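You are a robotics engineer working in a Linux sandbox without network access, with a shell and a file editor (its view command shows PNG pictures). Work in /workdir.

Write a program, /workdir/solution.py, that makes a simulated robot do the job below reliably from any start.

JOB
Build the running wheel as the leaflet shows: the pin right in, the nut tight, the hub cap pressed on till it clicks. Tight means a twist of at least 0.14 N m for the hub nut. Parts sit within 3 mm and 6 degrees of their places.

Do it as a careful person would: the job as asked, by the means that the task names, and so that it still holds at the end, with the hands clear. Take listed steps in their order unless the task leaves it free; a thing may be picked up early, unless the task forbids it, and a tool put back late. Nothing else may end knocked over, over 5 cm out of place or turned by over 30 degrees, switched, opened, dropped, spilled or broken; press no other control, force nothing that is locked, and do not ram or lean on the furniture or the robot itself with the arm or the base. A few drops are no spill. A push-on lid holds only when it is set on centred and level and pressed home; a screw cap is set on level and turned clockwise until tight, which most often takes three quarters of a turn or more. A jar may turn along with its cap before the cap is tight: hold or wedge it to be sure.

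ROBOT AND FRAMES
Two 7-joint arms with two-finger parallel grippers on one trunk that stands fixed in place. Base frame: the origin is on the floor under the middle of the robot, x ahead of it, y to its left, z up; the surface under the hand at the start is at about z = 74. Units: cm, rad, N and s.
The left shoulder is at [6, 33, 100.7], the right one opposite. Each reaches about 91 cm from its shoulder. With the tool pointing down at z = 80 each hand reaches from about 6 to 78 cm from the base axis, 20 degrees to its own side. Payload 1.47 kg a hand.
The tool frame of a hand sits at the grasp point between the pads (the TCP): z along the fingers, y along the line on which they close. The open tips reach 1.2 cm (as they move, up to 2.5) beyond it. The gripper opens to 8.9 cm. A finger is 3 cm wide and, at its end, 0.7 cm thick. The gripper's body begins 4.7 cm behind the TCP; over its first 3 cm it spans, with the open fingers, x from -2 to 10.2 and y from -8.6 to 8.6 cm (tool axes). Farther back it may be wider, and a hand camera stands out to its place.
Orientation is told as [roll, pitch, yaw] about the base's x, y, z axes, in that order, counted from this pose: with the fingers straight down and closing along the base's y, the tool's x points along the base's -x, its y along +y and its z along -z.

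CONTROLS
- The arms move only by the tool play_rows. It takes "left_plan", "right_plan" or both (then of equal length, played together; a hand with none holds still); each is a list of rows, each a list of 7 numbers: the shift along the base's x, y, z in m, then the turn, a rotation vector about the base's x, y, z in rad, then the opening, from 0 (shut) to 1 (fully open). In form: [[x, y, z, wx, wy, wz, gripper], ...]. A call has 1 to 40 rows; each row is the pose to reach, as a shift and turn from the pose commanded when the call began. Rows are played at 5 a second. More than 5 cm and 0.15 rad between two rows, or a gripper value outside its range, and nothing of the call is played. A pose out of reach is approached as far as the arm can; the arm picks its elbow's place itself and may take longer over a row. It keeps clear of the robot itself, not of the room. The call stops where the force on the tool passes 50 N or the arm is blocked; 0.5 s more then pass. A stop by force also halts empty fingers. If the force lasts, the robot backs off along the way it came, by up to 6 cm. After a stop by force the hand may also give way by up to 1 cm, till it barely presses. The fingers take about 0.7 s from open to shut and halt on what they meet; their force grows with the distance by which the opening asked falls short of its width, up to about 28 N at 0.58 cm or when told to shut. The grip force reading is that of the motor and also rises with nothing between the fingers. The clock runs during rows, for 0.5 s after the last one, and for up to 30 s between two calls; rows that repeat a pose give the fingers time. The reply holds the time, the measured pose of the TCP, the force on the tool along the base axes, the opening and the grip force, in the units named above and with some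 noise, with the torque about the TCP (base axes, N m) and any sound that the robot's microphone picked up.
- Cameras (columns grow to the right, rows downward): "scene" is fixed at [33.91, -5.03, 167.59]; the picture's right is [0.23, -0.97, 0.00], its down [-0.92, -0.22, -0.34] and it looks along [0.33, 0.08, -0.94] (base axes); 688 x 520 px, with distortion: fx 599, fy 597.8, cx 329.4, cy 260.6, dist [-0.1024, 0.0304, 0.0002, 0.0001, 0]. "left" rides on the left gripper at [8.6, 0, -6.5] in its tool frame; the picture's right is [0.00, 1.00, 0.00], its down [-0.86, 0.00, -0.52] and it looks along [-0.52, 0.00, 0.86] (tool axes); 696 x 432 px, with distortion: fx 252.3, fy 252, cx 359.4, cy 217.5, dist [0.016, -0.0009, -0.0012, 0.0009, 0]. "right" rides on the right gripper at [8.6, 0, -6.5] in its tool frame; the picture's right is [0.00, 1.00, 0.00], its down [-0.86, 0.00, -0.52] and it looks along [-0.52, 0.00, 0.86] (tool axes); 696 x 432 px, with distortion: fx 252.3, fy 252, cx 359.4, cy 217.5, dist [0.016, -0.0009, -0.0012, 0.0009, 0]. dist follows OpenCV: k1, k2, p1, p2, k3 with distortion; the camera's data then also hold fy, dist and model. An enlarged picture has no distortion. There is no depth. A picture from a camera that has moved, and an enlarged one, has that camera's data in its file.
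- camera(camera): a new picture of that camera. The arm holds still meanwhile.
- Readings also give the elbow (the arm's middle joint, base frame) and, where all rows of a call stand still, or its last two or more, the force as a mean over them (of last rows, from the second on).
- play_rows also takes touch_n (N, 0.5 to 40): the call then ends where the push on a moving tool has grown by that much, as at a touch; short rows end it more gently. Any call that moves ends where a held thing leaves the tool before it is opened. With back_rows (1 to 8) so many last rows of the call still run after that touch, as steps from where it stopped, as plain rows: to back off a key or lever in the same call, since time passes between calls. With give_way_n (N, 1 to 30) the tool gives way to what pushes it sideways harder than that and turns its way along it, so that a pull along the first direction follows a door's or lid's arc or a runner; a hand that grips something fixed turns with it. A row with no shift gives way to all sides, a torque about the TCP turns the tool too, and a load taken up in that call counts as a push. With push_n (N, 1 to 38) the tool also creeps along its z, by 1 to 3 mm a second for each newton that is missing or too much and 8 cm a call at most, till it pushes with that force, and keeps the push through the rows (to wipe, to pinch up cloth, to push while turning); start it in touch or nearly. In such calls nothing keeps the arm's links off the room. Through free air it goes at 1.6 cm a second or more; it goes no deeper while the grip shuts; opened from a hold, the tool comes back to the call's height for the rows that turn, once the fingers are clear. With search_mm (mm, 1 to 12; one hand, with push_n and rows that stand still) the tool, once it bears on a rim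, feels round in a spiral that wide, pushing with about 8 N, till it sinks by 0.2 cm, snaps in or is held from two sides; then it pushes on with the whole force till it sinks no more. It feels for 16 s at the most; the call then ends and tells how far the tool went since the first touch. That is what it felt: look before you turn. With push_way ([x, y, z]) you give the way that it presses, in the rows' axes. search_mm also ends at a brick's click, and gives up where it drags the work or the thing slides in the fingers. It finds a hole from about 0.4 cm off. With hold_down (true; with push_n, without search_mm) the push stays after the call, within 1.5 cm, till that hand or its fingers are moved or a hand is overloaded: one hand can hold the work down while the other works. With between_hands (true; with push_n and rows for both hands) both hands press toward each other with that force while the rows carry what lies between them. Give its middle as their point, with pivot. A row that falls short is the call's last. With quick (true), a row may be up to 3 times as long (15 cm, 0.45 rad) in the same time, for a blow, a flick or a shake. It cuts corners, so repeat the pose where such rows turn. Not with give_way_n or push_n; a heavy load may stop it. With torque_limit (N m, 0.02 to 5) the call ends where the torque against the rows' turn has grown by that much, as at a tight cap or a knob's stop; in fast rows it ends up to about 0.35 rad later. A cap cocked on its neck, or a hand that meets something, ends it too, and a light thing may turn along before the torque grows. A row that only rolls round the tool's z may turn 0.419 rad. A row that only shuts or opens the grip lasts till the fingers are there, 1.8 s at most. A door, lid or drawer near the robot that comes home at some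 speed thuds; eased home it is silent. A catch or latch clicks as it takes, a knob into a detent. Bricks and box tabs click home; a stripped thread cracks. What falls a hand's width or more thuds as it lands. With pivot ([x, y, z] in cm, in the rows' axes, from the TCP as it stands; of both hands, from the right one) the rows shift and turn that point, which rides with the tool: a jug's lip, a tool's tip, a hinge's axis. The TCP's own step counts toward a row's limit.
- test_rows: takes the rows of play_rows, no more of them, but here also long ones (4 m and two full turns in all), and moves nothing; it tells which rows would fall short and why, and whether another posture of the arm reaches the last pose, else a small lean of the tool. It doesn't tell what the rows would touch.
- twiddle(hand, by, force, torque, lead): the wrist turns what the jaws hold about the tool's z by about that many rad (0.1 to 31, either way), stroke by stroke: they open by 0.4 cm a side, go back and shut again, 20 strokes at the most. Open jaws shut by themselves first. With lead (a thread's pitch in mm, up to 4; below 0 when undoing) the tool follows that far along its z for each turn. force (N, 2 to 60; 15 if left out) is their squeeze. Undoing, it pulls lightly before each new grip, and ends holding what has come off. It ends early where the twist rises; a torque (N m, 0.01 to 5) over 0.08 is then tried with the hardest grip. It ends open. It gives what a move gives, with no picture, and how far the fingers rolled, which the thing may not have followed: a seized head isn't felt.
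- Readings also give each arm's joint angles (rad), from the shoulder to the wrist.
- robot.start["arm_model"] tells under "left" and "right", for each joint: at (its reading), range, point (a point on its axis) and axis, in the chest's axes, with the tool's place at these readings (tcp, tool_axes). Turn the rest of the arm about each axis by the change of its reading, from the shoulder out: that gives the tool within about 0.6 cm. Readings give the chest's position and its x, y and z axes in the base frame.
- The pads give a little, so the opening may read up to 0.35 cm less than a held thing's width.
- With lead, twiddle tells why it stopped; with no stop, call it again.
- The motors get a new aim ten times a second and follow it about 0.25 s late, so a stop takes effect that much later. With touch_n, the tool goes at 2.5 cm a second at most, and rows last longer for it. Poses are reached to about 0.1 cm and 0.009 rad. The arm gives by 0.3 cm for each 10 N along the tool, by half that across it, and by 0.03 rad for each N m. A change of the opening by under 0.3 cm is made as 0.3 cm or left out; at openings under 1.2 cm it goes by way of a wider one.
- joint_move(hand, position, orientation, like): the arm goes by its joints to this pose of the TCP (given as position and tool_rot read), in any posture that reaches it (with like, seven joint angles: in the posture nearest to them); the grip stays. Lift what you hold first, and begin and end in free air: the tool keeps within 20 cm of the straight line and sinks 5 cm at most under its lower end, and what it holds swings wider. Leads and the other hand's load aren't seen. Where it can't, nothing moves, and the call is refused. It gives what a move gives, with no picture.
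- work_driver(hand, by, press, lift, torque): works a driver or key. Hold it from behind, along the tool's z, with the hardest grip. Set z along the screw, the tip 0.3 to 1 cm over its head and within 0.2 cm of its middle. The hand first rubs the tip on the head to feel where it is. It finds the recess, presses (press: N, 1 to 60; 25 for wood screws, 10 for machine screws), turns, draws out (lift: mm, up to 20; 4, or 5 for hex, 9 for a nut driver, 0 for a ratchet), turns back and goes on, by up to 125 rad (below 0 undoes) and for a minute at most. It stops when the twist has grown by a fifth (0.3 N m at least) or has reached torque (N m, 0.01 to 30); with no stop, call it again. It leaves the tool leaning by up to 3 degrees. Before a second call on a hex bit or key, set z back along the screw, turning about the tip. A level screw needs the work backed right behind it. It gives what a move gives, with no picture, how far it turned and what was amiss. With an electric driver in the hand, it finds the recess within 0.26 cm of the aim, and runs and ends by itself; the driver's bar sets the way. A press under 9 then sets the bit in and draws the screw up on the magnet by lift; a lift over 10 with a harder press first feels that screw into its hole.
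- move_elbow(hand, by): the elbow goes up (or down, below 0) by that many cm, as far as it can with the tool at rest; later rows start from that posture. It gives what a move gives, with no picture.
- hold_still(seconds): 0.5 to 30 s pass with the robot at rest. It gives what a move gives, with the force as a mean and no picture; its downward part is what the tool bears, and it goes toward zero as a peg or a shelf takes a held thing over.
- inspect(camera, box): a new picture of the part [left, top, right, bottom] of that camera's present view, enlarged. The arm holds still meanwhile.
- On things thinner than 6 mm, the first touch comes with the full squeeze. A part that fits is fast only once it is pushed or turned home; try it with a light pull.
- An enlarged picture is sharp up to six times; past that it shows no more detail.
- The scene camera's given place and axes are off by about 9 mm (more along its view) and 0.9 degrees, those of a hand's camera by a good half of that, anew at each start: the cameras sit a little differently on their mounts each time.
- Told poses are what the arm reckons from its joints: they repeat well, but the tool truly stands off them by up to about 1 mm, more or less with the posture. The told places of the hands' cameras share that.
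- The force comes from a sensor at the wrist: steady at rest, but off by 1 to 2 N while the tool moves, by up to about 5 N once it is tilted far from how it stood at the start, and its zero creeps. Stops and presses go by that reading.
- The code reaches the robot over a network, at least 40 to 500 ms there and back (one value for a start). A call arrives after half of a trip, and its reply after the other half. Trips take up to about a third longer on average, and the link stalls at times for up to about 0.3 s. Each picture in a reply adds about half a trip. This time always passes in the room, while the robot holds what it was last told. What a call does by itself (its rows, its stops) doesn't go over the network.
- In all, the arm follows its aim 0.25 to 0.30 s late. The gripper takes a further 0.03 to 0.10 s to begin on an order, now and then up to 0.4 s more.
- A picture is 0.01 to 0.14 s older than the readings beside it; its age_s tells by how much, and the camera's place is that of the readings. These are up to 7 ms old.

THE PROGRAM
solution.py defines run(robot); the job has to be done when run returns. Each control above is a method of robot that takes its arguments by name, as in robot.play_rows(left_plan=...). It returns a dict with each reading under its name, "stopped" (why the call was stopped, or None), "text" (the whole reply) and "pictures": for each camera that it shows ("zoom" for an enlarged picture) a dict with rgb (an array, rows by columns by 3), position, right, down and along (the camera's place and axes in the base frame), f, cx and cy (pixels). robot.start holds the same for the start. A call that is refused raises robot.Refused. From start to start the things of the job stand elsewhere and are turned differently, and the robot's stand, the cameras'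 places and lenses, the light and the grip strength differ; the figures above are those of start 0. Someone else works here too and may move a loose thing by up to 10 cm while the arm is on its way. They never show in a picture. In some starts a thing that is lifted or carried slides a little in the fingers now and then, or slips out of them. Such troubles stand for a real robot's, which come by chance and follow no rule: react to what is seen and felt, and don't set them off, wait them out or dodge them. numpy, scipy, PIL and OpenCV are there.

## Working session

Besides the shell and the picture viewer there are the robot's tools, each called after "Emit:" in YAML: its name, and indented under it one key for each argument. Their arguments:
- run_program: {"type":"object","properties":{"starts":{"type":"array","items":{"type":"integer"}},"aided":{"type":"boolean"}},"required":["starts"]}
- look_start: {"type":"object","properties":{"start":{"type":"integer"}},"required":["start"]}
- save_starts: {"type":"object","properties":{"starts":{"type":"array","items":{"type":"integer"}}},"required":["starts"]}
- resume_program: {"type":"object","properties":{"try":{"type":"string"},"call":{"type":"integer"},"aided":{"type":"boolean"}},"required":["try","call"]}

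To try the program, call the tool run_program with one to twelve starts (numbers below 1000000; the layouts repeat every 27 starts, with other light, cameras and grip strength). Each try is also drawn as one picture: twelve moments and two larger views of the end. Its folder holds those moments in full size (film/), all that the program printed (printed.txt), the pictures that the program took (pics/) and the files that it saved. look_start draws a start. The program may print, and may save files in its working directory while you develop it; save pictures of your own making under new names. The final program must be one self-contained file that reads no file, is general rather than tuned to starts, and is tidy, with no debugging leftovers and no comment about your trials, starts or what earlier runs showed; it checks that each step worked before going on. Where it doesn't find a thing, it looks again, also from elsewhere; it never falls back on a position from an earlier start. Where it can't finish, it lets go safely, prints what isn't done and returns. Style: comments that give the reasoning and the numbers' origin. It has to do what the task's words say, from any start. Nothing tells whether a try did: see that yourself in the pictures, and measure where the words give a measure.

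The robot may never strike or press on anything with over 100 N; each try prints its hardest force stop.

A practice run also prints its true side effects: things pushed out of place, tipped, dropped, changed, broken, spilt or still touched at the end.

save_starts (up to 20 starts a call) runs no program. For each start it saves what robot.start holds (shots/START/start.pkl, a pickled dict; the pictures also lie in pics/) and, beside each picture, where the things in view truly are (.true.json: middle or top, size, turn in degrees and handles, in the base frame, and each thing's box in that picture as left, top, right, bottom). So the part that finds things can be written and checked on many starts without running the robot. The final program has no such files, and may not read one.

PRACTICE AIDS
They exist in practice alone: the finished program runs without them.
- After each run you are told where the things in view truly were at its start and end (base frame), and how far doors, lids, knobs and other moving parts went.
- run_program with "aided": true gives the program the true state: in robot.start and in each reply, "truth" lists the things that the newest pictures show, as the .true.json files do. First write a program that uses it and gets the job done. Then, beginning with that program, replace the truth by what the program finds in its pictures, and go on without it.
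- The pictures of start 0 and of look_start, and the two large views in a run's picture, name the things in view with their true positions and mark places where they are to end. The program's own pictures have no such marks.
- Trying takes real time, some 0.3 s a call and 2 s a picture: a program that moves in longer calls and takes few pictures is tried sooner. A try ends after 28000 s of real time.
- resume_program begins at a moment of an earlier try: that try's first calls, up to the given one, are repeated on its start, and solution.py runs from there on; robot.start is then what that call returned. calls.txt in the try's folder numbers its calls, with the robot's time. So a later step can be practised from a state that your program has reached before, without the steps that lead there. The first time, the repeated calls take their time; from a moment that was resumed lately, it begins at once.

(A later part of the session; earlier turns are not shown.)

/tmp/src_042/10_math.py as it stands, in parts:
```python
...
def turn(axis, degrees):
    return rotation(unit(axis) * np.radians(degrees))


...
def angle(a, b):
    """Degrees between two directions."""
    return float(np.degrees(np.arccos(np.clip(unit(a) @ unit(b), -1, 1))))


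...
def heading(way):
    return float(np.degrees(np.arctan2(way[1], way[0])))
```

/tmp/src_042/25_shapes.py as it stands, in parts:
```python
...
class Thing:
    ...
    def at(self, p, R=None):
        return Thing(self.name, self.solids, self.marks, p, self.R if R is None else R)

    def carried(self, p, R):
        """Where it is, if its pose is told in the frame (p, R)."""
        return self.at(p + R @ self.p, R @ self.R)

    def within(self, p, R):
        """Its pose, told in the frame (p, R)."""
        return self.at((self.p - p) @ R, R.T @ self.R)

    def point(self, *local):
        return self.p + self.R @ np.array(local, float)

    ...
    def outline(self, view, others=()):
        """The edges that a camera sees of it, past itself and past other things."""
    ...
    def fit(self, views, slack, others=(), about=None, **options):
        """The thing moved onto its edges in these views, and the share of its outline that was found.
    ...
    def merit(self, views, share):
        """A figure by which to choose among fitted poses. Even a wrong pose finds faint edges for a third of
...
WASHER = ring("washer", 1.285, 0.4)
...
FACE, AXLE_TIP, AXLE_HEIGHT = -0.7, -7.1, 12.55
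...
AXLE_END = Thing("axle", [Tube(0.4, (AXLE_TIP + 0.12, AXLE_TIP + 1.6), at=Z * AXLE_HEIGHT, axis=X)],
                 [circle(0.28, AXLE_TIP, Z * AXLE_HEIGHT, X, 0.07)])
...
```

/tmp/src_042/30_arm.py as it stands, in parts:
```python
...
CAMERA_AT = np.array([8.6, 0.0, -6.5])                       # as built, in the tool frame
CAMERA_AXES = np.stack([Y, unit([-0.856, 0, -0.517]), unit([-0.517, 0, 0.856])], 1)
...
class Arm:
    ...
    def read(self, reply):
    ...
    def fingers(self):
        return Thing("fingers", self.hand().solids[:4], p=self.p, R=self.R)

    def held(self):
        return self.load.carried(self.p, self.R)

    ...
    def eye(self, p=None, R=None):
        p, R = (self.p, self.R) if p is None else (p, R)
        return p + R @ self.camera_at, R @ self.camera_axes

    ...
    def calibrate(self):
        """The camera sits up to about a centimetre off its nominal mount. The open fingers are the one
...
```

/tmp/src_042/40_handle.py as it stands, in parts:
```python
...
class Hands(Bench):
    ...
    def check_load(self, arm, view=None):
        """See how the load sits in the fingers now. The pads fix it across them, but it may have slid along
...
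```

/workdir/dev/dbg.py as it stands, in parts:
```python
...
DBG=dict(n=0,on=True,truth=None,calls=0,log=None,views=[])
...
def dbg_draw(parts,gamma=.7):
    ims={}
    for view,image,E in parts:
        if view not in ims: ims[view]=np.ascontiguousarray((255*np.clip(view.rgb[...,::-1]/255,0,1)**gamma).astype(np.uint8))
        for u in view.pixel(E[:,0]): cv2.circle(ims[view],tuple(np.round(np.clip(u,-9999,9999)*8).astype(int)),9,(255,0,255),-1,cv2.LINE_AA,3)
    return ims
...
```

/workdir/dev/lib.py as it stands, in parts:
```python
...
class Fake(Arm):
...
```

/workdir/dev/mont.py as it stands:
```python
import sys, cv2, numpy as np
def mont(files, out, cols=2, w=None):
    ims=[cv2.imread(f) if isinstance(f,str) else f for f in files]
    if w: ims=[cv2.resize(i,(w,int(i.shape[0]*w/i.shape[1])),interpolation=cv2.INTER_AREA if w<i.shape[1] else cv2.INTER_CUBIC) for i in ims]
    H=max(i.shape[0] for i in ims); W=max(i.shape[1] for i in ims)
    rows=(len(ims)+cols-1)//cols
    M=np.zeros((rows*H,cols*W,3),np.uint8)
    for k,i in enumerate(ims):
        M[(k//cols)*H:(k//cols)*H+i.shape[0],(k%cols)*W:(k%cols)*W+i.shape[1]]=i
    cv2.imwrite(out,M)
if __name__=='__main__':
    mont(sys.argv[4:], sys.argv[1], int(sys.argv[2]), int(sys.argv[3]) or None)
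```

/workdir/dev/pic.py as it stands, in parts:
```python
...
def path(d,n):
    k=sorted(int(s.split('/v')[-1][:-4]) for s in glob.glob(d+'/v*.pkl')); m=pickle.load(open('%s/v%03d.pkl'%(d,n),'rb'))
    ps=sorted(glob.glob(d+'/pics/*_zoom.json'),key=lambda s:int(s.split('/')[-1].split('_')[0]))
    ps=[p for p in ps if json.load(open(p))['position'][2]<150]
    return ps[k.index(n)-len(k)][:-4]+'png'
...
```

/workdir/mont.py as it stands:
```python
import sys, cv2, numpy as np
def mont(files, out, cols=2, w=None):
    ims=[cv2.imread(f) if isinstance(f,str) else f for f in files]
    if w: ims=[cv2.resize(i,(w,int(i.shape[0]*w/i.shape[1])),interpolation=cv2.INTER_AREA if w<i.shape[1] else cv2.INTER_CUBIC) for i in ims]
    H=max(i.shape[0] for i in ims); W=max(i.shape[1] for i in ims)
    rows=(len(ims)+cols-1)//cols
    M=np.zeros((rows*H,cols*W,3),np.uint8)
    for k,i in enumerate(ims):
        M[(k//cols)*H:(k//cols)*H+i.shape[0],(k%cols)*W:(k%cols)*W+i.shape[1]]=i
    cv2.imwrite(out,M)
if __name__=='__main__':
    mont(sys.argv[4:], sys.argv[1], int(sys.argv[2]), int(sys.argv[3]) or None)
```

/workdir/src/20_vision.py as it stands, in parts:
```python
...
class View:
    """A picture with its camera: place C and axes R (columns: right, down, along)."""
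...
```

View /workdir/v/a.png

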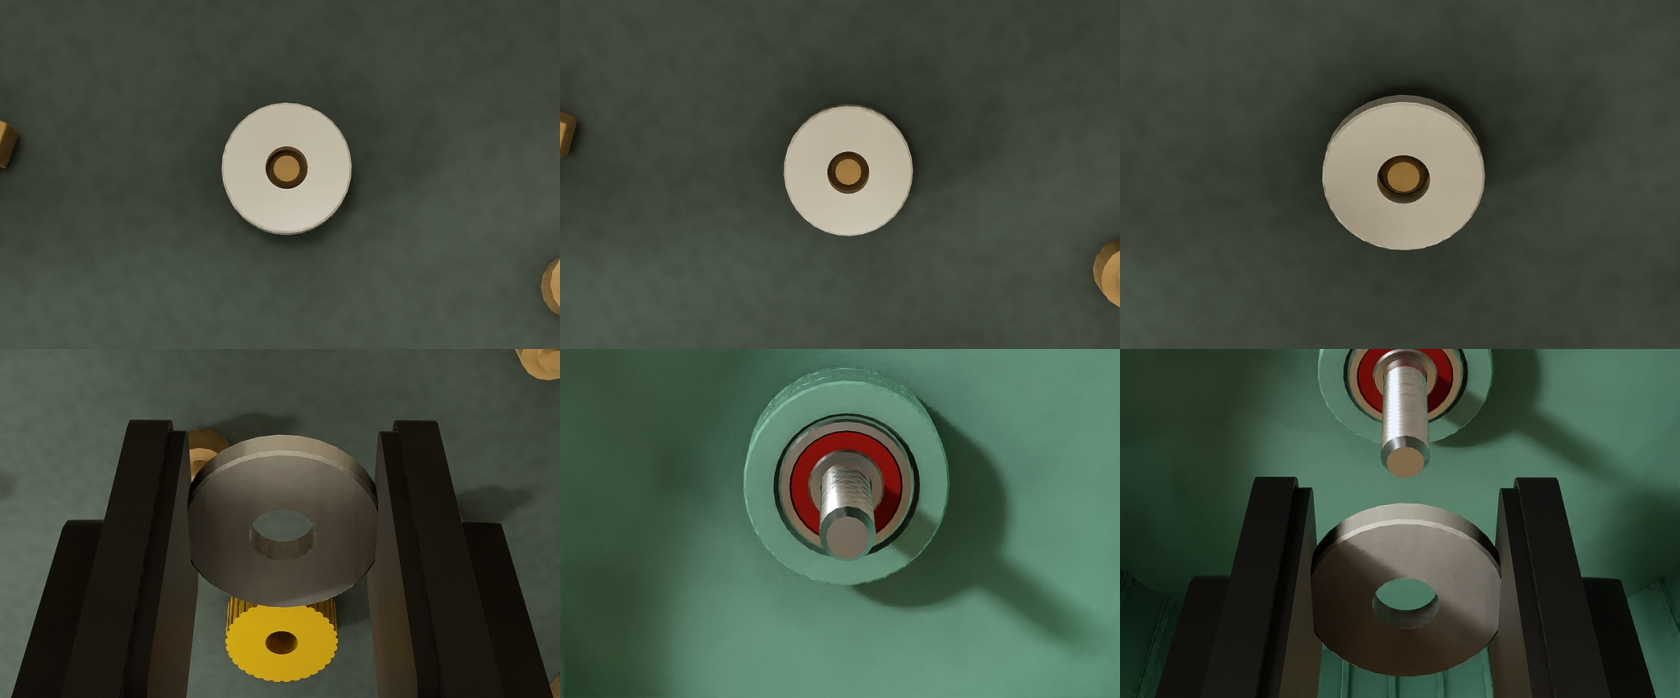

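```bash
cd /workdir && cat dev/lib.py; cat dev/dbg.py; cat src/20_vision.py
```

```text
import glob as _g
exec(''.join(open(f).read() for f in sorted(_g.glob('/workdir/src/*.py')))+open('/workdir/dev/dbg.py').read())
DBG['echo']=True
from mont import mont
class Fake(Arm):
    def __init__(s,vs,side): s.vs=list(vs); s.side=side; s.camera_at,s.camera_axes=CAMERA_AT,CAMERA_AXES
    def enlarge(s,box): return s.vs.pop(0)
def dataset(st):
    d='runs/020_start%d'%st; arms={}; DBG['echo']=False
    for side,ns in (('right',(4,5)),('left',(7,8))):
        arms[side]=a=Fake([load_view(d,n) for n in ns],side); a.calibrate()
    DBG['echo']=True
    meta,T=pickle.load(open(d+'/meta.pkl','rb')); out=[]
    for n,name,t in meta:
        v=load_view(d,n); v.C,v.R=arms[v.m['side']].eye(v.m['p'],v.m['R']); out.append((v,name,t))
    return out,T
exec(open('/workdir/dev/e5.py').read())
def offline(path):
    class Rb: Refused=KeyError
    r=Rb(); r.start=pickle.load(open('/workdir/shots/0/start.pkl','rb')); b=restore(r,path); DBG['rob']=None
    for a in b.left,b.right: put(a,*b.rest_pose(a)); a.opening=a.grip
    return b
def put(a,p,R): a.p,a.R=np.array(p,float),R; a.q=a.posture(a.p,R)


# ---- dev hooks
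import pickle, os, sys, time, traceback, warnings
warnings.filterwarnings('ignore')
np.set_printoptions(precision=2, suppress=True, linewidth=200)
DBG=dict(n=0,on=True,truth=None,calls=0,log=None,views=[])
def dbg(*a):
    s=' '.join(('%.2f'%x if isinstance(x,float) else str(x)) for x in a)
    if DBG.get('echo'): print(s)
    else:
        with open('log.txt','a') as f: f.write('[%s] %s\n'%(DBG.get('rob') and DBG['rob'].n,s))
def dbg_reply(arm,r):
    if r.get('truth'): DBG['truth']=r['truth']
    if DBG.get('rob') is None: return
    t=[l for l in r['text'].split('\n') if not l.startswith(('left_','right_','chest','time','left joints','right joints','stops so'))]; L=' Lp%s LF%s'%(np.array(r['left_position']),np.array(r['left_wrist_force'])) if arm.side=='right' else ''
    with open('moves.txt','a') as f: f.write('[%d] %.1f %s p%s z%s y%s op %.2f F%s T%s q%s el%s %s\n'%(DBG['rob'].n,r['time'],arm.side[0],arm.p,arm.R[:,2],arm.R[:,1],arm.opening,arm.force,np.array(r[arm.side+'_torque']),arm.q,r[arm.side+'_elbow'],L+' | '.join(t)))
def dbg_view(arm,v):
    if DBG.get('rob') is None: return
    v.n=DBG['rob'].n
    pickle.dump(dict(side=arm.side,p=arm.p,R=arm.R,op=arm.opening,C=v.C,Rc=v.R,f=v.f,c=v.c,dist=v.dist,screens=[(t.name,t.p,t.R) for t in v.screens]),open('v%03d.pkl'%v.n,'wb'))
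def dbg_draw(parts,gamma=.7):
    ims={}
    for view,image,E in parts:
        if view not in ims: ims[view]=np.ascontiguousarray((255*np.clip(view.rgb[...,::-1]/255,0,1)**gamma).astype(np.uint8))
        for u in view.pixel(E[:,0]): cv2.circle(ims[view],tuple(np.round(np.clip(u,-9999,9999)*8).astype(int)),9,(255,0,255),-1,cv2.LINE_AA,3)
    return ims
def dbg_fit(views,edges,pose,share):
    parts=[(v,None,edges(v,*pose)) for v in views]
    DBG['last']=parts
    if DBG.get('rob') is None: return
    for v,im in dbg_draw(parts).items():
        n=getattr(v,'n',0)
        if share>=DBG.setdefault('best',{}).get(n,-1):
            DBG['best'][n]=share
            cv2.putText(im,'%d %.2f'%(n,share),(5,22),0,.7,(0,255,255),2); cv2.imwrite('f%03d.jpg'%n,im)
class Counted:
    def __init__(s,robot,n=0): s._r=robot; s.n=n; s.start=robot.start; s.Refused=robot.Refused; DBG['rob']=s
    def __getattr__(s,k):
        f=getattr(s._r,k)
        def g(**kw):
            t0=time.time(); r=f(**kw); s.n+=1; DBG['dt']=(t0-DBG.get('t',t0),time.time()-t0); DBG['t']=time.time(); open('wall.txt','a').write('%d %s %.1f %.1f %s %s\n'%(s.n,k,*DBG['dt'],r.get('time'),time.strftime('%H:%M:%S')))
            if r.get('truth'): DBG['truth']=r['truth']
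            return r
        return g
def truth(name): return [t for t in DBG['truth'] if t['name']==name]
def load_view(d,n):
    import glob
    m=pickle.load(open('%s/v%03d.pkl'%(d,n),'rb')); k=sorted(glob.glob(d+'/v*.pkl'),key=lambda s:int(s.split('/v')[-1][:-4])); ps=sorted(glob.glob(d+'/pics/*_zoom.png'),key=lambda s:int(s.split('/')[-1].split('_')[0])); f=ps[k.index('%s/v%03d.pkl'%(d,n))-len(k)]
    v=View(dict(rgb=cv2.imread(f)[...,::-1],f=m['f'][0],fy=m['f'][1],cx=m['c'][0],cy=m['c'][1],dist=m['dist']),m['C'],m['Rc']); v.m=m; v.n=n
    sh={t.name:t for t in [WASHER,SPACER,BEARING,NUT,CAP,PIN,DRUM,UPRIGHT]}; sh['fingers']=Thing('fingers',hand_shape(round(10*m['op']))[0].solids[:4])
    v.screens=[sh[k].at(p,R) for k,p,R in m.get('screens',[('fingers',m['p'],m['R'])])]
    return v
def dbg_mask(name,mask): DBG['mask']=mask
def true_pose_err(th):
    T=[t for t in (DBG['truth'] or []) if th.name in t['name'].split()[-1]]
    if not T: return ''
    c={'pin':(0,0,-3.1),'foot':(-4,0,1.2),'upright':(-3.2,0,7.3),'drum':(0,0,3.1)}.get(th.name,(0,0,0)); c=th.point(*c)
    t=min(T,key=lambda t:norm(c-t['centre'])); return 'err %s (true tilt %s yaw %s)'%(c-t['centre'],t.get('tilt'),t.get('yaw'))
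def dbg_found(what,th,share):
    a=th.R[:,2]; dbg(what,th.name,th.p,'tilt %.1f yaw %.1f'%(angle(a,Z),np.degrees(np.arctan2(*((a if angle(a,Z)>10 else th.R[:,0])[1::-1])))),'share',share,true_pose_err(th))
def dbg_things(ts): dbg('survey',' '.join('%s(%.0f,%.0f)'%(t.name,*t.p[:2]) for t in ts))
def dbg_load(arm,seen,share,n):
    a=seen.within(arm.p,arm.R); dbg('load',a.name,a.p,'moved',a.p-arm.load.p,'turned',np.degrees(rotvec(a.R@arm.load.R.T)),'share',share,'op',arm.opening,'n',n)

def ray(self, uv):
    uv = np.asarray(uv, float)
    K = np.array([[self.f[0], 0, self.c[0]], [0, self.f[1], self.c[1]], [0, 0, 1]])
    flat = cv2.undistortPoints(uv.reshape(-1, 1, 2), K, self.dist).reshape(uv.shape)
    return unit(np.concatenate([flat, np.ones(uv.shape[:-1] + (1,))], -1) @ self.R.T)

View.ray=ray


# ---------------------------------------------------------------- pictures and edge fitting

FAINT = 0.07     # steps in tone of less than this, per pixel, weigh less in a fit


def blur(image, sigma=1.0):
    return cv2.GaussianBlur(image, (0, 0), sigma)


def sample(image, uv):
    uv = np.clip(uv, -9999, 9999).astype(np.float32)
    return cv2.remap(image, uv[..., 0], uv[..., 1], cv2.INTER_LINEAR, borderMode=cv2.BORDER_REPLICATE)


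class View:
    """A picture with its camera: place C and axes R (columns: right, down, along)."""

    def __init__(self, picture, C, R):
        self.rgb = picture["rgb"].astype(np.float32)
        self.f = np.array([picture["f"], picture.get("fy", picture["f"])])
        self.c = np.array([picture["cx"], picture["cy"]])
        self.dist = np.array(picture.get("dist", np.zeros(5)), float)
        self.C, self.R = C, R
        self.screens = []       # the fingers and their load, where they were when the picture was taken
        self.tones = blur(np.sqrt(self.rgb))   # the root lets edges in shadow count as well

    def pixel(self, points):
        q = (np.asarray(points, float) - self.C) @ self.R
        x, y = q[..., 0] / np.maximum(q[..., 2], 0.3), q[..., 1] / np.maximum(q[..., 2], 0.3)
        k1, k2, p1, p2 = self.dist[:4]
        rr = np.minimum(x * x + y * y, 4)
        k = 1 + k1 * rr + k2 * rr * rr
        return np.stack([x * k + 2 * p1 * x * y + p2 * (rr + 2 * x * x),
                         y * k + 2 * p2 * x * y + p1 * (rr + 2 * y * y)], -1) * self.f + self.c

    def shows(self, uv, margin=3):
        rows, columns = self.rgb.shape[:2]
        return ((uv[..., 0] >= margin) & (uv[..., 0] < columns - margin)
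                & (uv[..., 1] >= margin) & (uv[..., 1] < rows - margin))

    def dulled(self, point):
        """The tones without the glints on steel about that point, which would outshine its true edges."""
        kernel = cv2.getStructuringElement(cv2.MORPH_ELLIPSE, (int(0.36 * self.scale(point)) | 1,) * 2)
        return cv2.morphologyEx(self.tones, cv2.MORPH_OPEN, kernel)

    def grain(self):
        """The strength of the chance edges that are found all over this picture, even on bare board."""
        uv = np.stack(np.meshgrid(*(np.arange(8, size - 8, 13.0) for size in self.rgb.shape[1::-1])), -1).reshape(-1, 2)
        power = nearest_edges(self.tones, uv, np.tile([0.6, 0.8], (len(uv), 1)), 3)[1]
        return np.percentile(power[power > 0], 35)

    def scale(self, point):
        """Pixels to the centimetre at that point."""
        return self.f[0] / max((point - self.C) @ self.R[:, 2], 0.3)


# An outline is an array of samples, each of two points: one on the edge and one a little further along it.

def segment(a, b, n=20):
    a, b = np.array(a, float), np.array(b, float)
    points = a + (np.arange(n)[:, None] + 0.5) / n * (b - a)
    return np.stack([points, points + 0.01 * unit(b - a)], 1)


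def circle(radius, height, at=np.zeros(3), axis=Z, step=0.2):
    t = np.linspace(0, 2 * np.pi, min(12 + int(6 * radius / step), 90), endpoint=False)[:, None]
    first = unit(across(np.array([0.3, 0.5, 0.1]), axis))
    out = np.cos(t) * first + np.sin(t) * np.cross(axis, first)
    points = at + height * axis + radius * out
    return np.stack([points, points + 0.01 * np.cross(axis, out)], 1)


def normals(view, outline):
    """The samples' pixels and the outline's normals there, to the left of its course."""
    uv = view.pixel(outline)
    return uv[..., 0, :], unit(uv[..., 1, :] - uv[..., 0, :])[..., ::-1] * [1, -1]


def strength(change):
    """In a colour picture any change is an edge; in a grey one only a rise along the normal."""
    return np.linalg.norm(change, axis=2) if change.ndim == 3 else np.maximum(-change, 0)


def nearest_edges(image, uv, normal, reach):
    """For each sample, the best edge within `reach` pixels along its normal, and that edge's strength."""
    steps = np.arange(-reach - 1, reach + 2)
    along = normal[:, ::-1] * [1.5, -1.5]      # averaging along the edge quiets the grain
    profile = sum(sample(image, (uv + k * along)[:, None] + normal[:, None] * steps[:, None]) for k in (-1, 0, 1))
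    slope, steps = strength(profile[:, :-2] - profile[:, 2:]) / 6, steps[1:-1]
    peak = np.zeros(slope.shape, bool)
    peak[:, 1:-1] = (slope[:, 1:-1] >= slope[:, :-2]) & (slope[:, 1:-1] > slope[:, 2:])
    j = np.clip(np.argmax(peak * np.sqrt(slope) * np.exp(-0.8 * (steps / reach) ** 2), 1), 1, 2 * reach - 1)
    i = np.arange(len(uv))
    a, b, c = slope[i, j - 1], slope[i, j], slope[i, j + 1]
    offset = steps[j] + np.clip(0.5 * (a - c) / np.minimum(a - 2 * b + c, -1e-9), -1, 1)
    return uv + normal * offset[:, None], b * peak[i, j]


def support(view, image, outlines, step):
    """How much edge there is under each of many trial outlines, which lie about `step` cm apart."""
    uv, normal = normals(view, outlines[:, ::1 + outlines.shape[1] // 120])
    width = max(1.0, 0.6 * step * view.scale(outlines[0, 0, 0]))
    soft, normal = blur(image, width), (width + 0.7) * normal
    slope = strength(sample(soft, uv - normal) - sample(soft, uv + normal)) * view.shows(uv)
    return np.sqrt(np.minimum(slope / (np.percentile(slope, 97) + 1e-6), 1)).mean(1)


def best_shift(views, images, outlines, axes, sweep):
    """The shift, of up to `sweep` cm along each of `axes`, that lays the outlines on the most edge."""
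    sweep = np.array(sweep, float)
    free = sweep[sweep > 0]
    step = (np.prod(2 * free) / 7 ** (1 + len(free))) ** (1 / len(free))
    shifts = np.stack(np.meshgrid(*[np.linspace(-s, s, 1 + int(2 * s / step + 0.9)) for s in sweep]), -1).reshape(-1, 3)
    return shifts[np.argmax(sum(support(view, image, outline + (shifts @ axes.T)[:, None, None], step)
                                for view, image, outline in zip(views, images, outlines)))]


def locate(views, edges, pose, slack, axes=np.eye(3), sweep=None, reaches=(12, 7, 4, 3), image=None, clear=0):
    """Fit a rigid thing to the edges in some views. edges(view, p, R) is its outline at a pose. slack tells
    how far the true pose may be from the given one: cm along `axes`, then degrees about them. With sweep,
    that many cm along each axis are searched first. Returns the pose, and the share of the outline that
    lies on an edge in the picture, of at least `clear` times the strength of its grain."""
    sigma, x = np.r_[slack[:3], np.radians(slack[3:])] + 1e-5, np.zeros(6)
    images = [view.tones if image is None else image(view) for view in views]

    def posed(x):
        return pose[0] + axes @ x[:3], rotation(axes @ x[3:]) @ pose[1]

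    if sweep is not None:
        x[:3] = best_shift(views, images, [edges(view, *pose) for view in views], axes, sweep)
    for reach in reaches:
        (p, R), aims = posed(x), []
        for view, picture in zip(views, images):
            outline = edges(view, p, R)
            uv, normal = normals(view, outline)
            found, power = nearest_edges(picture, uv, normal, reach)
            weight = np.minimum(power / max(0.4 * np.median(power), FAINT), 1) ** 2
            aims.append(((outline[:, 0] - p) @ R, found, normal, weight * view.shows(uv), view.shows(uv),
                         power >= clear * view.grain))
        weight, shown, plain = [np.concatenate([aim[k] for aim in aims]) for k in (3, 4, 5)]

        def misses(x):
            p, R = posed(x)
            return np.concatenate([((view.pixel(p + points @ R.T) - found) * normal).sum(1)
                                   for view, (points, found, normal, *_) in zip(views, aims)])

        for _ in range(3):
            miss = misses(x)
            J = np.stack([(misses(x + 1e-4 * step) - miss) / 1e-4 for step in np.eye(6)], 1)
            # Cauchy weights; neighbouring samples err alike, so five of them count as one.
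            W = 0.2 * weight / (max(0.6, reach / 5) ** 2 + miss ** 2)
            x = x - np.linalg.solve(J.T @ (J * W[:, None]) + np.diag(sigma ** -2.0), J.T @ (W * miss) + x / sigma ** 2)
    near = max(1.5, 0.045 * views[0].scale(pose[0]))       # pixels; chamfers and knurls stray about half a millimetre
    share = np.sum((np.abs(misses(x)) < near) & (weight > 0.5) & plain) / max(shown.sum(), 0.6 * len(shown))
    dbg_fit(views, edges, posed(x), share)  #DBG
    return posed(x), float(share)
```

```bash
cd /workdir && cat src/25_shapes.py; cat runs/042_start8106/pics/496_zoom.json
```

```text
# ---------------------------------------------------------------- shapes

class Box:
    def __init__(self, x, y, z):
        self.low, self.high = np.sort(np.array([x, y, z], float), 1).T

    def distance(self, points):
        """Below zero inside; outside it is never more than the true distance."""
        return np.maximum(self.low - points, points - self.high).max(-1)

    def lines(self, eye=None, step=0.3):
        corners = np.array(list(itertools.product(*zip(self.low, self.high))))
        return [segment(a, b, n=int(min(4 + norm(a - b) / step, 40))) for a, b in itertools.combinations(corners, 2)
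                if np.count_nonzero(a - b) == 1]

    def skin(self, step):
        sides = [np.linspace(a, b, 2 + int((b - a) / step)) for a, b in zip(self.low, self.high)]
        points = np.stack(np.meshgrid(*sides), -1).reshape(-1, 3)
        return points[self.distance(points) > -1e-6]


class Tube:
    """A cylinder or cone about the line from `at` along `axis`, between two heights on it."""

    def __init__(self, radii, heights, hole=-9.0, at=(0, 0, 0), axis=Z):
        self.radii, self.heights, self.hole = np.broadcast_to(radii, 2), np.array(heights, float), hole
        self.at, self.axis = np.array(at, float), axis

    def distance(self, points):
        h = (points - self.at) @ self.axis
        r = np.sqrt(np.maximum(((points - self.at) ** 2).sum(-1) - h * h, 0))
        return np.maximum(np.maximum(self.heights[0] - h, h - self.heights[1]),
                          np.maximum(r - np.interp(h, self.heights, self.radii), self.hole - r))

    def lines(self, eye):
        """The two straight sides of its silhouette, if it shows any from there."""
        toward, (r, r2), (h, h2) = eye - self.at, self.radii, self.heights
        aside = across(toward, self.axis)
        cosine = (r + (r2 - r) * (toward @ self.axis - h) / (h2 - h)) / (norm(aside) + 1e-9)
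        if abs(cosine) >= 1:
            return []
        outs = [rotation(self.axis * side * np.arccos(cosine)) @ unit(aside) for side in (-1, 1)]
        n = min(2 + int(7 * (h2 - h) * norm(aside) / norm(toward)), 30)
        return [segment(self.at + h * self.axis + r * out, self.at + h2 * self.axis + r2 * out, n=n) for out in outs]

    def skin(self, step):
        return np.concatenate([circle(np.interp(h, self.heights, self.radii), h, self.at, self.axis, step)[:, 0]
                               for h in np.linspace(*self.heights, 2 + int(np.ptp(self.heights) / step))])


class Thing:
    """A rigid thing at the pose (p, R): solids, and further edges that show on them, in its own frame."""

    def __init__(self, name, solids, marks=(), p=np.zeros(3), R=np.eye(3)):
        self.name, self.solids, self.marks, self.p, self.R = name, list(solids), list(marks), np.array(p, float), R

    def at(self, p, R=None):
        return Thing(self.name, self.solids, self.marks, p, self.R if R is None else R)

    def carried(self, p, R):
        """Where it is, if its pose is told in the frame (p, R)."""
        return self.at(p + R @ self.p, R @ self.R)

    def within(self, p, R):
        """Its pose, told in the frame (p, R)."""
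        return self.at((self.p - p) @ R, R.T @ self.R)

    def point(self, *local):
        return self.p + self.R @ np.array(local, float)

    def distance(self, points):
        local = (points - self.p) @ self.R
        return functools.reduce(np.minimum, (solid.distance(local) for solid in self.solids), np.full(local.shape[:-1], 99))

    def skin(self, step=0.5):
        return self.p + np.concatenate([solid.skin(step) for solid in self.solids]) @ self.R.T

    def outline(self, view, others=()):
        """The edges that a camera sees of it, past itself and past other things."""
        eye = (view.C - self.p) @ self.R
        lines = self.p + np.concatenate(self.marks + [l for solid in self.solids for l in solid.lines(eye)]) @ self.R.T
        start, way = lines[:, :1], unit(view.C - lines[:, :1])
        steps = np.arange(0.05, 19, 0.25) if self.name == "drum" else np.geomspace(0.05, 12, 36)      # its wall is thin
        seen = self.distance(start + way * steps[:, None]).min(1) > -0.012
        sight = start + way * np.arange(0.3, min(norm(eye) - 3, 20), 0.3)[:, None]
        for other in [*others, *(screen for screen in view.screens if screen.name != self.name)]:
            seen &= other.distance(sight).min(1, initial=1) > 0.03
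        return lines[seen] if seen.any() else lines[:1]

    def fit(self, views, slack, others=(), about=None, **options):
        """The thing moved onto its edges in these views, and the share of its outline that was found.
        The slack is that of the point `about`, or else of its origin."""
        options["image"] = {"pin": lambda view: view.dulled(self.point(0, 0, -4)),
                            "hole": lambda view: view.tones.mean(2)}.get(self.name)
        start = (self.p if about is None else about, np.eye(3))
        local = self.within(*start)
        pose, share = locate(views, lambda view, p, R: local.carried(p, R).outline(view, others), start, slack, **options)
        return local.carried(*pose), share

    def merit(self, views, share):
        """A figure by which to choose among fitted poses. Even a wrong pose finds faint edges for a third of
        its outline and more, so the contrast that the outline accounts for is counted too."""
        contrast = 0
        for view in views:
            outline = self.outline(view)
            uv, normal = normals(view, outline[None])
            length = np.linalg.norm(view.pixel(outline[:, 1]) - uv[0], axis=1)
            contrast += strength(sample(view.tones, uv - 1.5 * normal) - sample(view.tones, uv + 1.5 * normal))[0] @ length
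        return (share - 0.35) * np.sqrt(contrast)


ROUNDING = 0.02     # edges are rounded, so they show that far inside the sharp corner


def ring(name, radius, height, *marks):
    """A part with an 8.5 mm bore about its z, with the origin in its middle."""
    ends = (ROUNDING - height / 2, height / 2 - ROUNDING)
    return Thing(name, [Tube(radius, ends, 0.425)], [circle(r, h) for r in (radius, 0.425, *marks) for h in ends])


# The parts, as measured in enlarged pictures. Round parts go on with their -z ahead.
WASHER = ring("washer", 1.285, 0.4)
SPACER = ring("spacer", 0.775, 1.2)
BEARING = ring("bearing", 1.07, 0.7, 0.612, 0.9)
NUT = Thing("nut", [Tube(1.455, (-0.48, 0.68), 0.425), Tube(0.78, (-0.68, -0.48), 0.425)],     # it takes collar first
            [circle(r, h) for r, h in ((0.425, 0.68), (1.455, 0.68), (1.455, -0.48),
                                       (0.78, -0.49), (0.78, -0.68), (0.48, -0.68))])
CAP = Thing("cap", [Tube(0.89, (-0.8, 0.5)), Tube((0.89, 0.45), (0.5, 0.8))],
            [circle(0.89, -0.8), circle(0.43, -0.8), circle(0.89, 0.5)])
PIN = Thing("pin", [Tube(0.78, (-1, 1)), Tube(0.3, (-6.95, -1)), Tube((0.17, 0.3), (-7.2, -6.95))],
            [circle(0.77, -1), circle(0.77, 0.98), circle(0.3, -6.95, step=0.05), circle(0.17, -7.2)])
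DRUM = Thing("drum", [Tube(9.45, (0, 6.2), 9.1), Tube(9.45, (0, 0.35), 1.11), Tube(1.67, (0, 1.6), 1.11),
                      Tube(1.11, (0.4, 1.2), 0.453)],
             [circle(9.45, 0), circle(9.45, 6.2), circle(9.1, 6.2), circle(9.1, 0.35),
              circle(1.67, 1.6), circle(1.11, 1.6), circle(0.453, 1.2)])
# Where each part's bore begins and ends on its z; the drum's runs through the web between its bearing pockets.
BORE = {"washer": (-0.2, 0.2), "spacer": (-0.6, 0.6), "bearing": (-0.35, 0.35), "drum": (0.4, 1.2),
        "nut": (-0.7, 0.7), "cap": (-0.8, 0.8)}

# Foot and upright share one frame once they are joined: its origin is the floor of the socket, z runs up
# the upright, and the axle points along -x.
FACE, AXLE_TIP, AXLE_HEIGHT = -0.7, -7.1, 12.55
SOCKET_TOP, SOCKET_SIDE, PIN_HEIGHT = 3.4, 3.2, 1.8
AXLE_END = Thing("axle", [Tube(0.4, (AXLE_TIP + 0.12, AXLE_TIP + 1.6), at=Z * AXLE_HEIGHT, axis=X)],
                 [circle(0.28, AXLE_TIP, Z * AXLE_HEIGHT, X, 0.07)])
UPRIGHT = Thing("upright", [Box((-0.66, 0.66), (-1.76, 1.76), (0.04, 14.56)),      # its edges are rounded
                            Tube(0.4, (AXLE_TIP + 0.12, FACE), at=Z * AXLE_HEIGHT, axis=X)],
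                AXLE_END.marks)
FOOT = Thing("foot", [Box((-10.5, 2.5), (-7.5, 7.5), (-1, 0)),
                      Box((-1.8, 1.8), (-SOCKET_SIDE, SOCKET_SIDE), (0, SOCKET_TOP))],
             Box((-0.72, 0.72), (-1.83, 1.83), (SOCKET_TOP - 1, SOCKET_TOP)).lines()
             + [circle(0.35, side * SOCKET_SIDE, Z * PIN_HEIGHT, Y) for side in (-1, 1)])
STAND = Thing("stand", FOOT.solids + UPRIGHT.solids, UPRIGHT.marks)
# The pin's holes are all that shows well where wood lies before wood. Their z points out of the wood, and their
# outline runs clockwise, so that only a step from dark inside to light outside counts.
HOLE = Thing("hole", [], [circle(0.34, 0, axis=-Z, step=0.07)])

# The workplace. What stands on and round the board is told from the middle of its top.
TABLE_Z, BOARD_TOP, PEG_SHOULDER = 74.0, 0.9, 0.8
TABLE = Thing("table", [Box((25, 130), (-80, 80), (0, TABLE_Z))])
BOARD = Thing("board", [Box((-14.5, 14.5), (-34, 34), (-BOARD_TOP, 0))])
FIXTURES = Thing("fixtures",
                 [Tube(0.7, (0, PEG_SHOULDER), at=(x, y, 0)) for x in (1.5, 7.5) for y in (-21.5, -28)]
                 + [Box((x - 0.5, x + 0.5), (-16.1, -10.9), (0, 1.3)) for x in (-2.55, 5.6)]      # upright's cradle
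                 + [Box((-12.2, -10.2), (-13.35, -12.45), (0, 1.45)),                            # pin's rest
                    Box((-11.7, -10.7), (-19.45, -18), (0, 0.45))])
WALL = -62
KEEP_OUT = [Thing("basket and wall", [Box((-2.8, 23), (WALL, -36), (-1, 7.5)), Box((0, 21), (-60, -39), (0, 11)),
                                      Box((-80, 80), (-80, WALL), (-1, 90))]),
            Thing("leaflet", [Box((0, 40), (-26, 26), (-9, 0))], p=(18.6, 0, -BOARD_TOP), R=turn(Y, -55))]


def fingertips(opening):
    """How far the tips stand beyond the TCP: they swing on 5 cm links, furthest out at an opening of 2.1 cm."""
    return np.sqrt(25 - (opening / 2 - 1.05) ** 2) - 2.47


@functools.lru_cache(None)
def hand_shape(millimetres):
    """The gripper in its tool frame at an opening, and points on its skin, closer together on the fingers."""
    half, tip = millimetres / 20, fingertips(millimetres / 10)
    fingers = [Box((-wide, wide), (side * half, side * (half + thick)), (tip - back, tip - front))
               for side in (-1, 1) for wide, thick, back, front in ((1.45, 0.75, 0.8, 0), (1.6, 1.3, 4.3, 0.8))]
    span = 5 + 0.8 * half
    body = [Box((-1.6, 1.6), (side * half, side * (half + 3.4)), (tip - 7, tip - 4.3)) for side in (-1, 1)]
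    body += [Box((-2.2, 3.75), (-span, span), (-7.7, -4.7)), Box((-3.75, 3.75), (-5.2, 5.2), (-14, -7.7)),
             Box((-6.1, 0), (-3.5, 3.5), (-12.3, -8)), Box((7.3, 10.8), (-2.6, 2.6), (-10.2, -6)),     # box, camera
             Tube(4.8, (-28, -14))]
    return Thing("hand", fingers + body), np.concatenate([Thing("", fingers).skin(0.4), Thing("", body).skin(1.4)])
{"position": [52.58, 14.86, 97.01], "right": [-0.0199, -0.9998, -0.0016], "down": [-0.5188, 0.0117, -0.8548], "along": [0.8546, -0.0163, -0.519], "f": 1041.0, "cx": 347.7, "cy": 18.9, "age_s": 0.031}
```

```bash
cd /workdir && cat > dev/t20.py <<'E'
import sys,json,glob,os
exec(open('/workdir/dev/lib.py').read())
def fin(run,st):
    d='runs/%s_start%s/'%(run,st)
    calls=[int(l.split()[0]) for l in open(d+'calls.txt') if 'inspect' in l]
    pics=sorted(glob.glob(d+'pics/*_zoom.png'),key=lambda f:int(os.path.basename(f).split('_')[0]))
    m=dict(zip(calls,pics))
    def raw(n):
        j=json.load(open(m[n][:-4]+'.json')); j['rgb']=cv2.imread(m[n])[...,::-1]
        Rc=Rotation.from_matrix(np.stack([j['right'],j['down'],j['along']],1)).as_matrix(); R=Rc@CAMERA_AXES.T; p=np.array(j['position'])-R@CAMERA_AT
        v=View(j,np.array(j['position']),Rc); v.p,v.Rt,v.n=p,R,n
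        return v
    a=Fake([raw(calls[0]),raw(calls[1])],'right'); a.calibrate()
    def view(n,op):
        v=raw(n); v.C,v.R=a.eye(v.p,v.Rt); a.p,a.R,a.opening=v.p,v.Rt,op; v.screens=[a.fingers()]; return v
    return a,view
if __name__=='__main__':
    a,view=fin('042',8106)
    ims=[]
    for n in 508,516:
        v=view(n,2.5)
        for slack in ([.3,.03,.3,.3,.3,.3],[.3,.03,.3,.3,10,.3]):
            th,s=WASHER.at([0,0,2.1],turn(X,180)).carried(a.p,a.R).fit([v],slack,axes=a.R,sweep=[.6,0,0])
            w=th.within(a.p,a.R); print(n,w.p,w.R[:,2],s)
        ims+=list(dbg_draw(DBG['last']).values())
        print(a.p,a.R[:,2])
    for n in 513,516:
        v=view(n,2.5); print(n,a.p,a.R[:,2])
    mont(ims,'v/a.png',2,800)
E
rm -f v/a.png; python3 dev/t20.py
```

```text
right cal [-0.41 -0.    0.77] [ 0.16 -0.28 -0.1 ] 0.89
508 [ 0.26 -0.    1.82] [ 0. -0. -1.] 0.6938775510204082
508 [ 0.07 -0.    1.98] [ 0.06 -0.   -1.  ] 0.9191919191919192
[75.18 -7.15 85.9 ] [ 0.08  0.03 -1.  ]
516 [-0.35 -0.    2.03] [ 0.  0. -1.] 0.6224489795918368
516 [-0.31 -0.    1.99] [-0.01  0.   -1.  ] 0.5714285714285714
[59.06 14.65 88.3 ] [ 1.   -0.02  0.06]
513 [54.45 14.85 85.31] [ 1.   -0.02  0.06]
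516 [59.06 14.65 88.3 ] [ 1.   -0.02  0.06]
```

View /workdir/v/a.png

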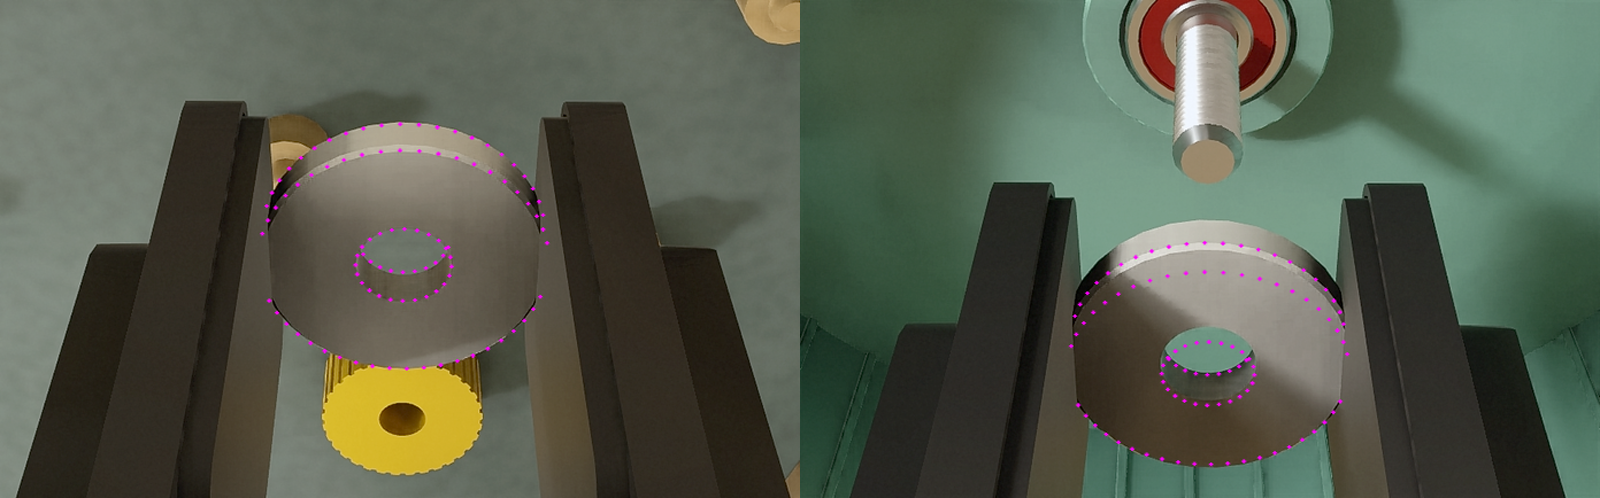

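```bash
cd /workdir && cat > dev/t21.py <<'E'
exec(open('/workdir/dev/t20.py').read().split("if __name__")[0])
a,view=fin('042',8106)
b=Hands.__new__(Hands)
a.load=WASHER.at([0,0,2.1],turn(Y,5)@turn(X,180)@np.eye(3))
v=view(508,2.5)
th,s=a.held().fit([v],[.1,.03,.1,.3,4,.3],axes=a.R); print(th.within(a.p,a.R).p,th.within(a.p,a.R).R[:,2],s)
for sg in 5,-5:
  a.load=WASHER.at([0,0,2.1],turn(Y,sg)@turn(X,180)); v=view(508,2.5); b.check_load(a,v); print(a.load.p,a.load.R[:,2])
a.load=WASHER.at([0,0,2.08],turn(Y,-5)@turn(X,180)); v=view(508,2.5); b.check_load(a,v); L=a.load
v=view(516,2.5); b.check_load(a,v); print(a.load.p,a.load.R[:,2])
ims=list(dbg_draw([(v,None,a.held().outline(v))]).values())
for n in 508,516:
  v=view(n,2.5)
  for z in 1.7,1.8,1.9,2.0,2.1,2.2,2.3:
    best=max((L.at([x,0,z]).carried(a.p,a.R).fit([v],[.3,.03,.001,.3,6,.3],axes=a.R) for x in (-.3,-.15,0,.15,.3)),key=lambda f:f[1]); w=best[0].within(a.p,a.R); print(n,w.p,'%.1f'%angle(w.R[:,2],-Z),'%.2f %.2f'%(best[1],best[0].merit([v],best[1])))
mont(ims,'v/a.png',1,900)
E
rm -f v/a.png; python3 dev/t21.py
```

```text
right cal [-0.41 -0.    0.77] [ 0.16 -0.28 -0.1 ] 0.89
[ 0.02 -0.01  2.04] [ 0.04  0.   -1.  ] 0.8061224489795918
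load washer [-0.   -0.01  2.04] moved [-0.   -0.01 -0.06] turned [-0.13 -8.71  0.  ] share 0.81 op 2.50 n 6
[-0.   -0.01  2.04] [ 0.06 -0.   -1.  ]
load washer [ 0.01 -0.    2.05] moved [ 0.01 -0.   -0.05] turned [-0.06  0.21 -0.01] share 0.88 op 2.50 n 1
[ 0.01 -0.    2.05] [ 0.08 -0.   -1.  ]
load washer [ 0.01 -0.    2.05] moved [ 0.01 -0.   -0.03] turned [-0.06  0.24 -0.01] share 0.88 op 2.50 n 1
load washer [ 0.02 -0.    1.81] moved [ 0.01  0.   -0.24] turned [-0.05  0.64 -0.  ] share 0.85 op 2.50 n 3
[ 0.02 -0.    1.81] [ 0.07 -0.   -1.  ]
508 [ 0.37 -0.01  1.7 ] 0.6 0.71 4.87
508 [ 0.26 -0.    1.8 ] 1.5 0.79 5.87
508 [ 0.15 -0.    1.9 ] 2.4 0.88 7.40
508 [ 0.05 -0.    2.  ] 3.6 0.92 8.22
508 [-0.04 -0.01  2.1 ] 5.8 0.93 8.50
508 [-0.14 -0.01  2.2 ] 7.1 0.87 7.26
508 [-0.28 -0.    2.3 ] 6.0 0.85 6.03
516 [0.13 0.   1.7 ] 2.9 0.86 7.83
516 [ 0.03 -0.    1.8 ] 4.1 0.87 8.02
516 [-0.06 -0.    1.9 ] 6.3 0.87 8.10
516 [-0.16 -0.    2.  ] 7.5 0.83 7.00
516 [-0.31 -0.    2.1 ] 6.6 0.84 6.98
516 [-0.38  0.    2.2 ] 9.8 0.70 4.75
516 [-0.35 -0.    2.3 ] 3.3 0.62 2.96
```

View /workdir/v/a.png

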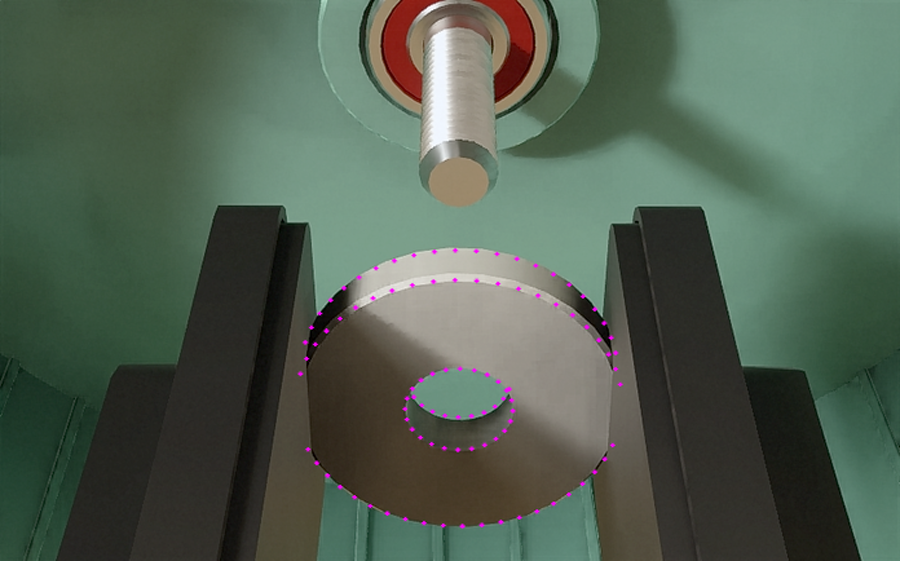

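```bash
cd /workdir && cat > dev/t21.py <<'E'
exec(open('/workdir/dev/t20.py').read().split("if __name__")[0])
a,view=fin('042',8106)
L=WASHER.at([0,0,2.05],turn(Y,-5)@turn(X,180))
ims=[]
for ns,name in ((442,445),'bearing'),((513,516),'washer'),((555,558),'nut'):
  vs=[view(n,2.5) for n in ns]
  print(name,a.p,a.R[:,2])
  R=turn(Z,heading(a.R[:,2]))
  tip=np.array([63.8,14.57,88.45])
  for dz in -.3,0,.3:
    e,s=AXLE_END.at(tip+dz*Z-R@[AXLE_TIP,0,AXLE_HEIGHT],R).fit(vs,[.2,.3,.3,0,0,0],sweep=[0,.2,.2],reaches=(8,5,3))
    print(e.point(AXLE_TIP,0,AXLE_HEIGHT),s)
    if dz==0: ims+=list(dbg_draw(DBG['last']).values())
print(L.carried(*[(v.p,v.Rt) for v in [view(516,2.5)]][0]).p)
mont(ims,'v/a.png',2,700)
E
rm -f v/a.png; python3 dev/t21.py
```

```text
right cal [-0.41 -0.    0.77] [ 0.16 -0.28 -0.1 ] 0.89
bearing [59.06 14.74 88.39] [ 1.   -0.02 -0.  ]
[63.74 14.64 88.38] 0.8260869565217391
[63.73 14.64 88.38] 0.8152173913043478
[63.84 14.52 88.88] 0.6521739130434783
washer [59.06 14.65 88.3 ] [ 1.   -0.02  0.06]
[63.85 14.58 88.37] 0.75
[63.76 14.58 88.44] 0.8695652173913043
[63.85 14.47 88.95] 0.6477272727272727
nut [58.43 14.7  88.38] [ 1.   -0.02  0.02]
[64.03 14.58 88.33] 0.6413043478260869
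[63.83 14.58 88.48] 0.7608695652173914
[63.83 14.58 88.49] 0.7608695652173914
[61.11 14.61 88.43]
```

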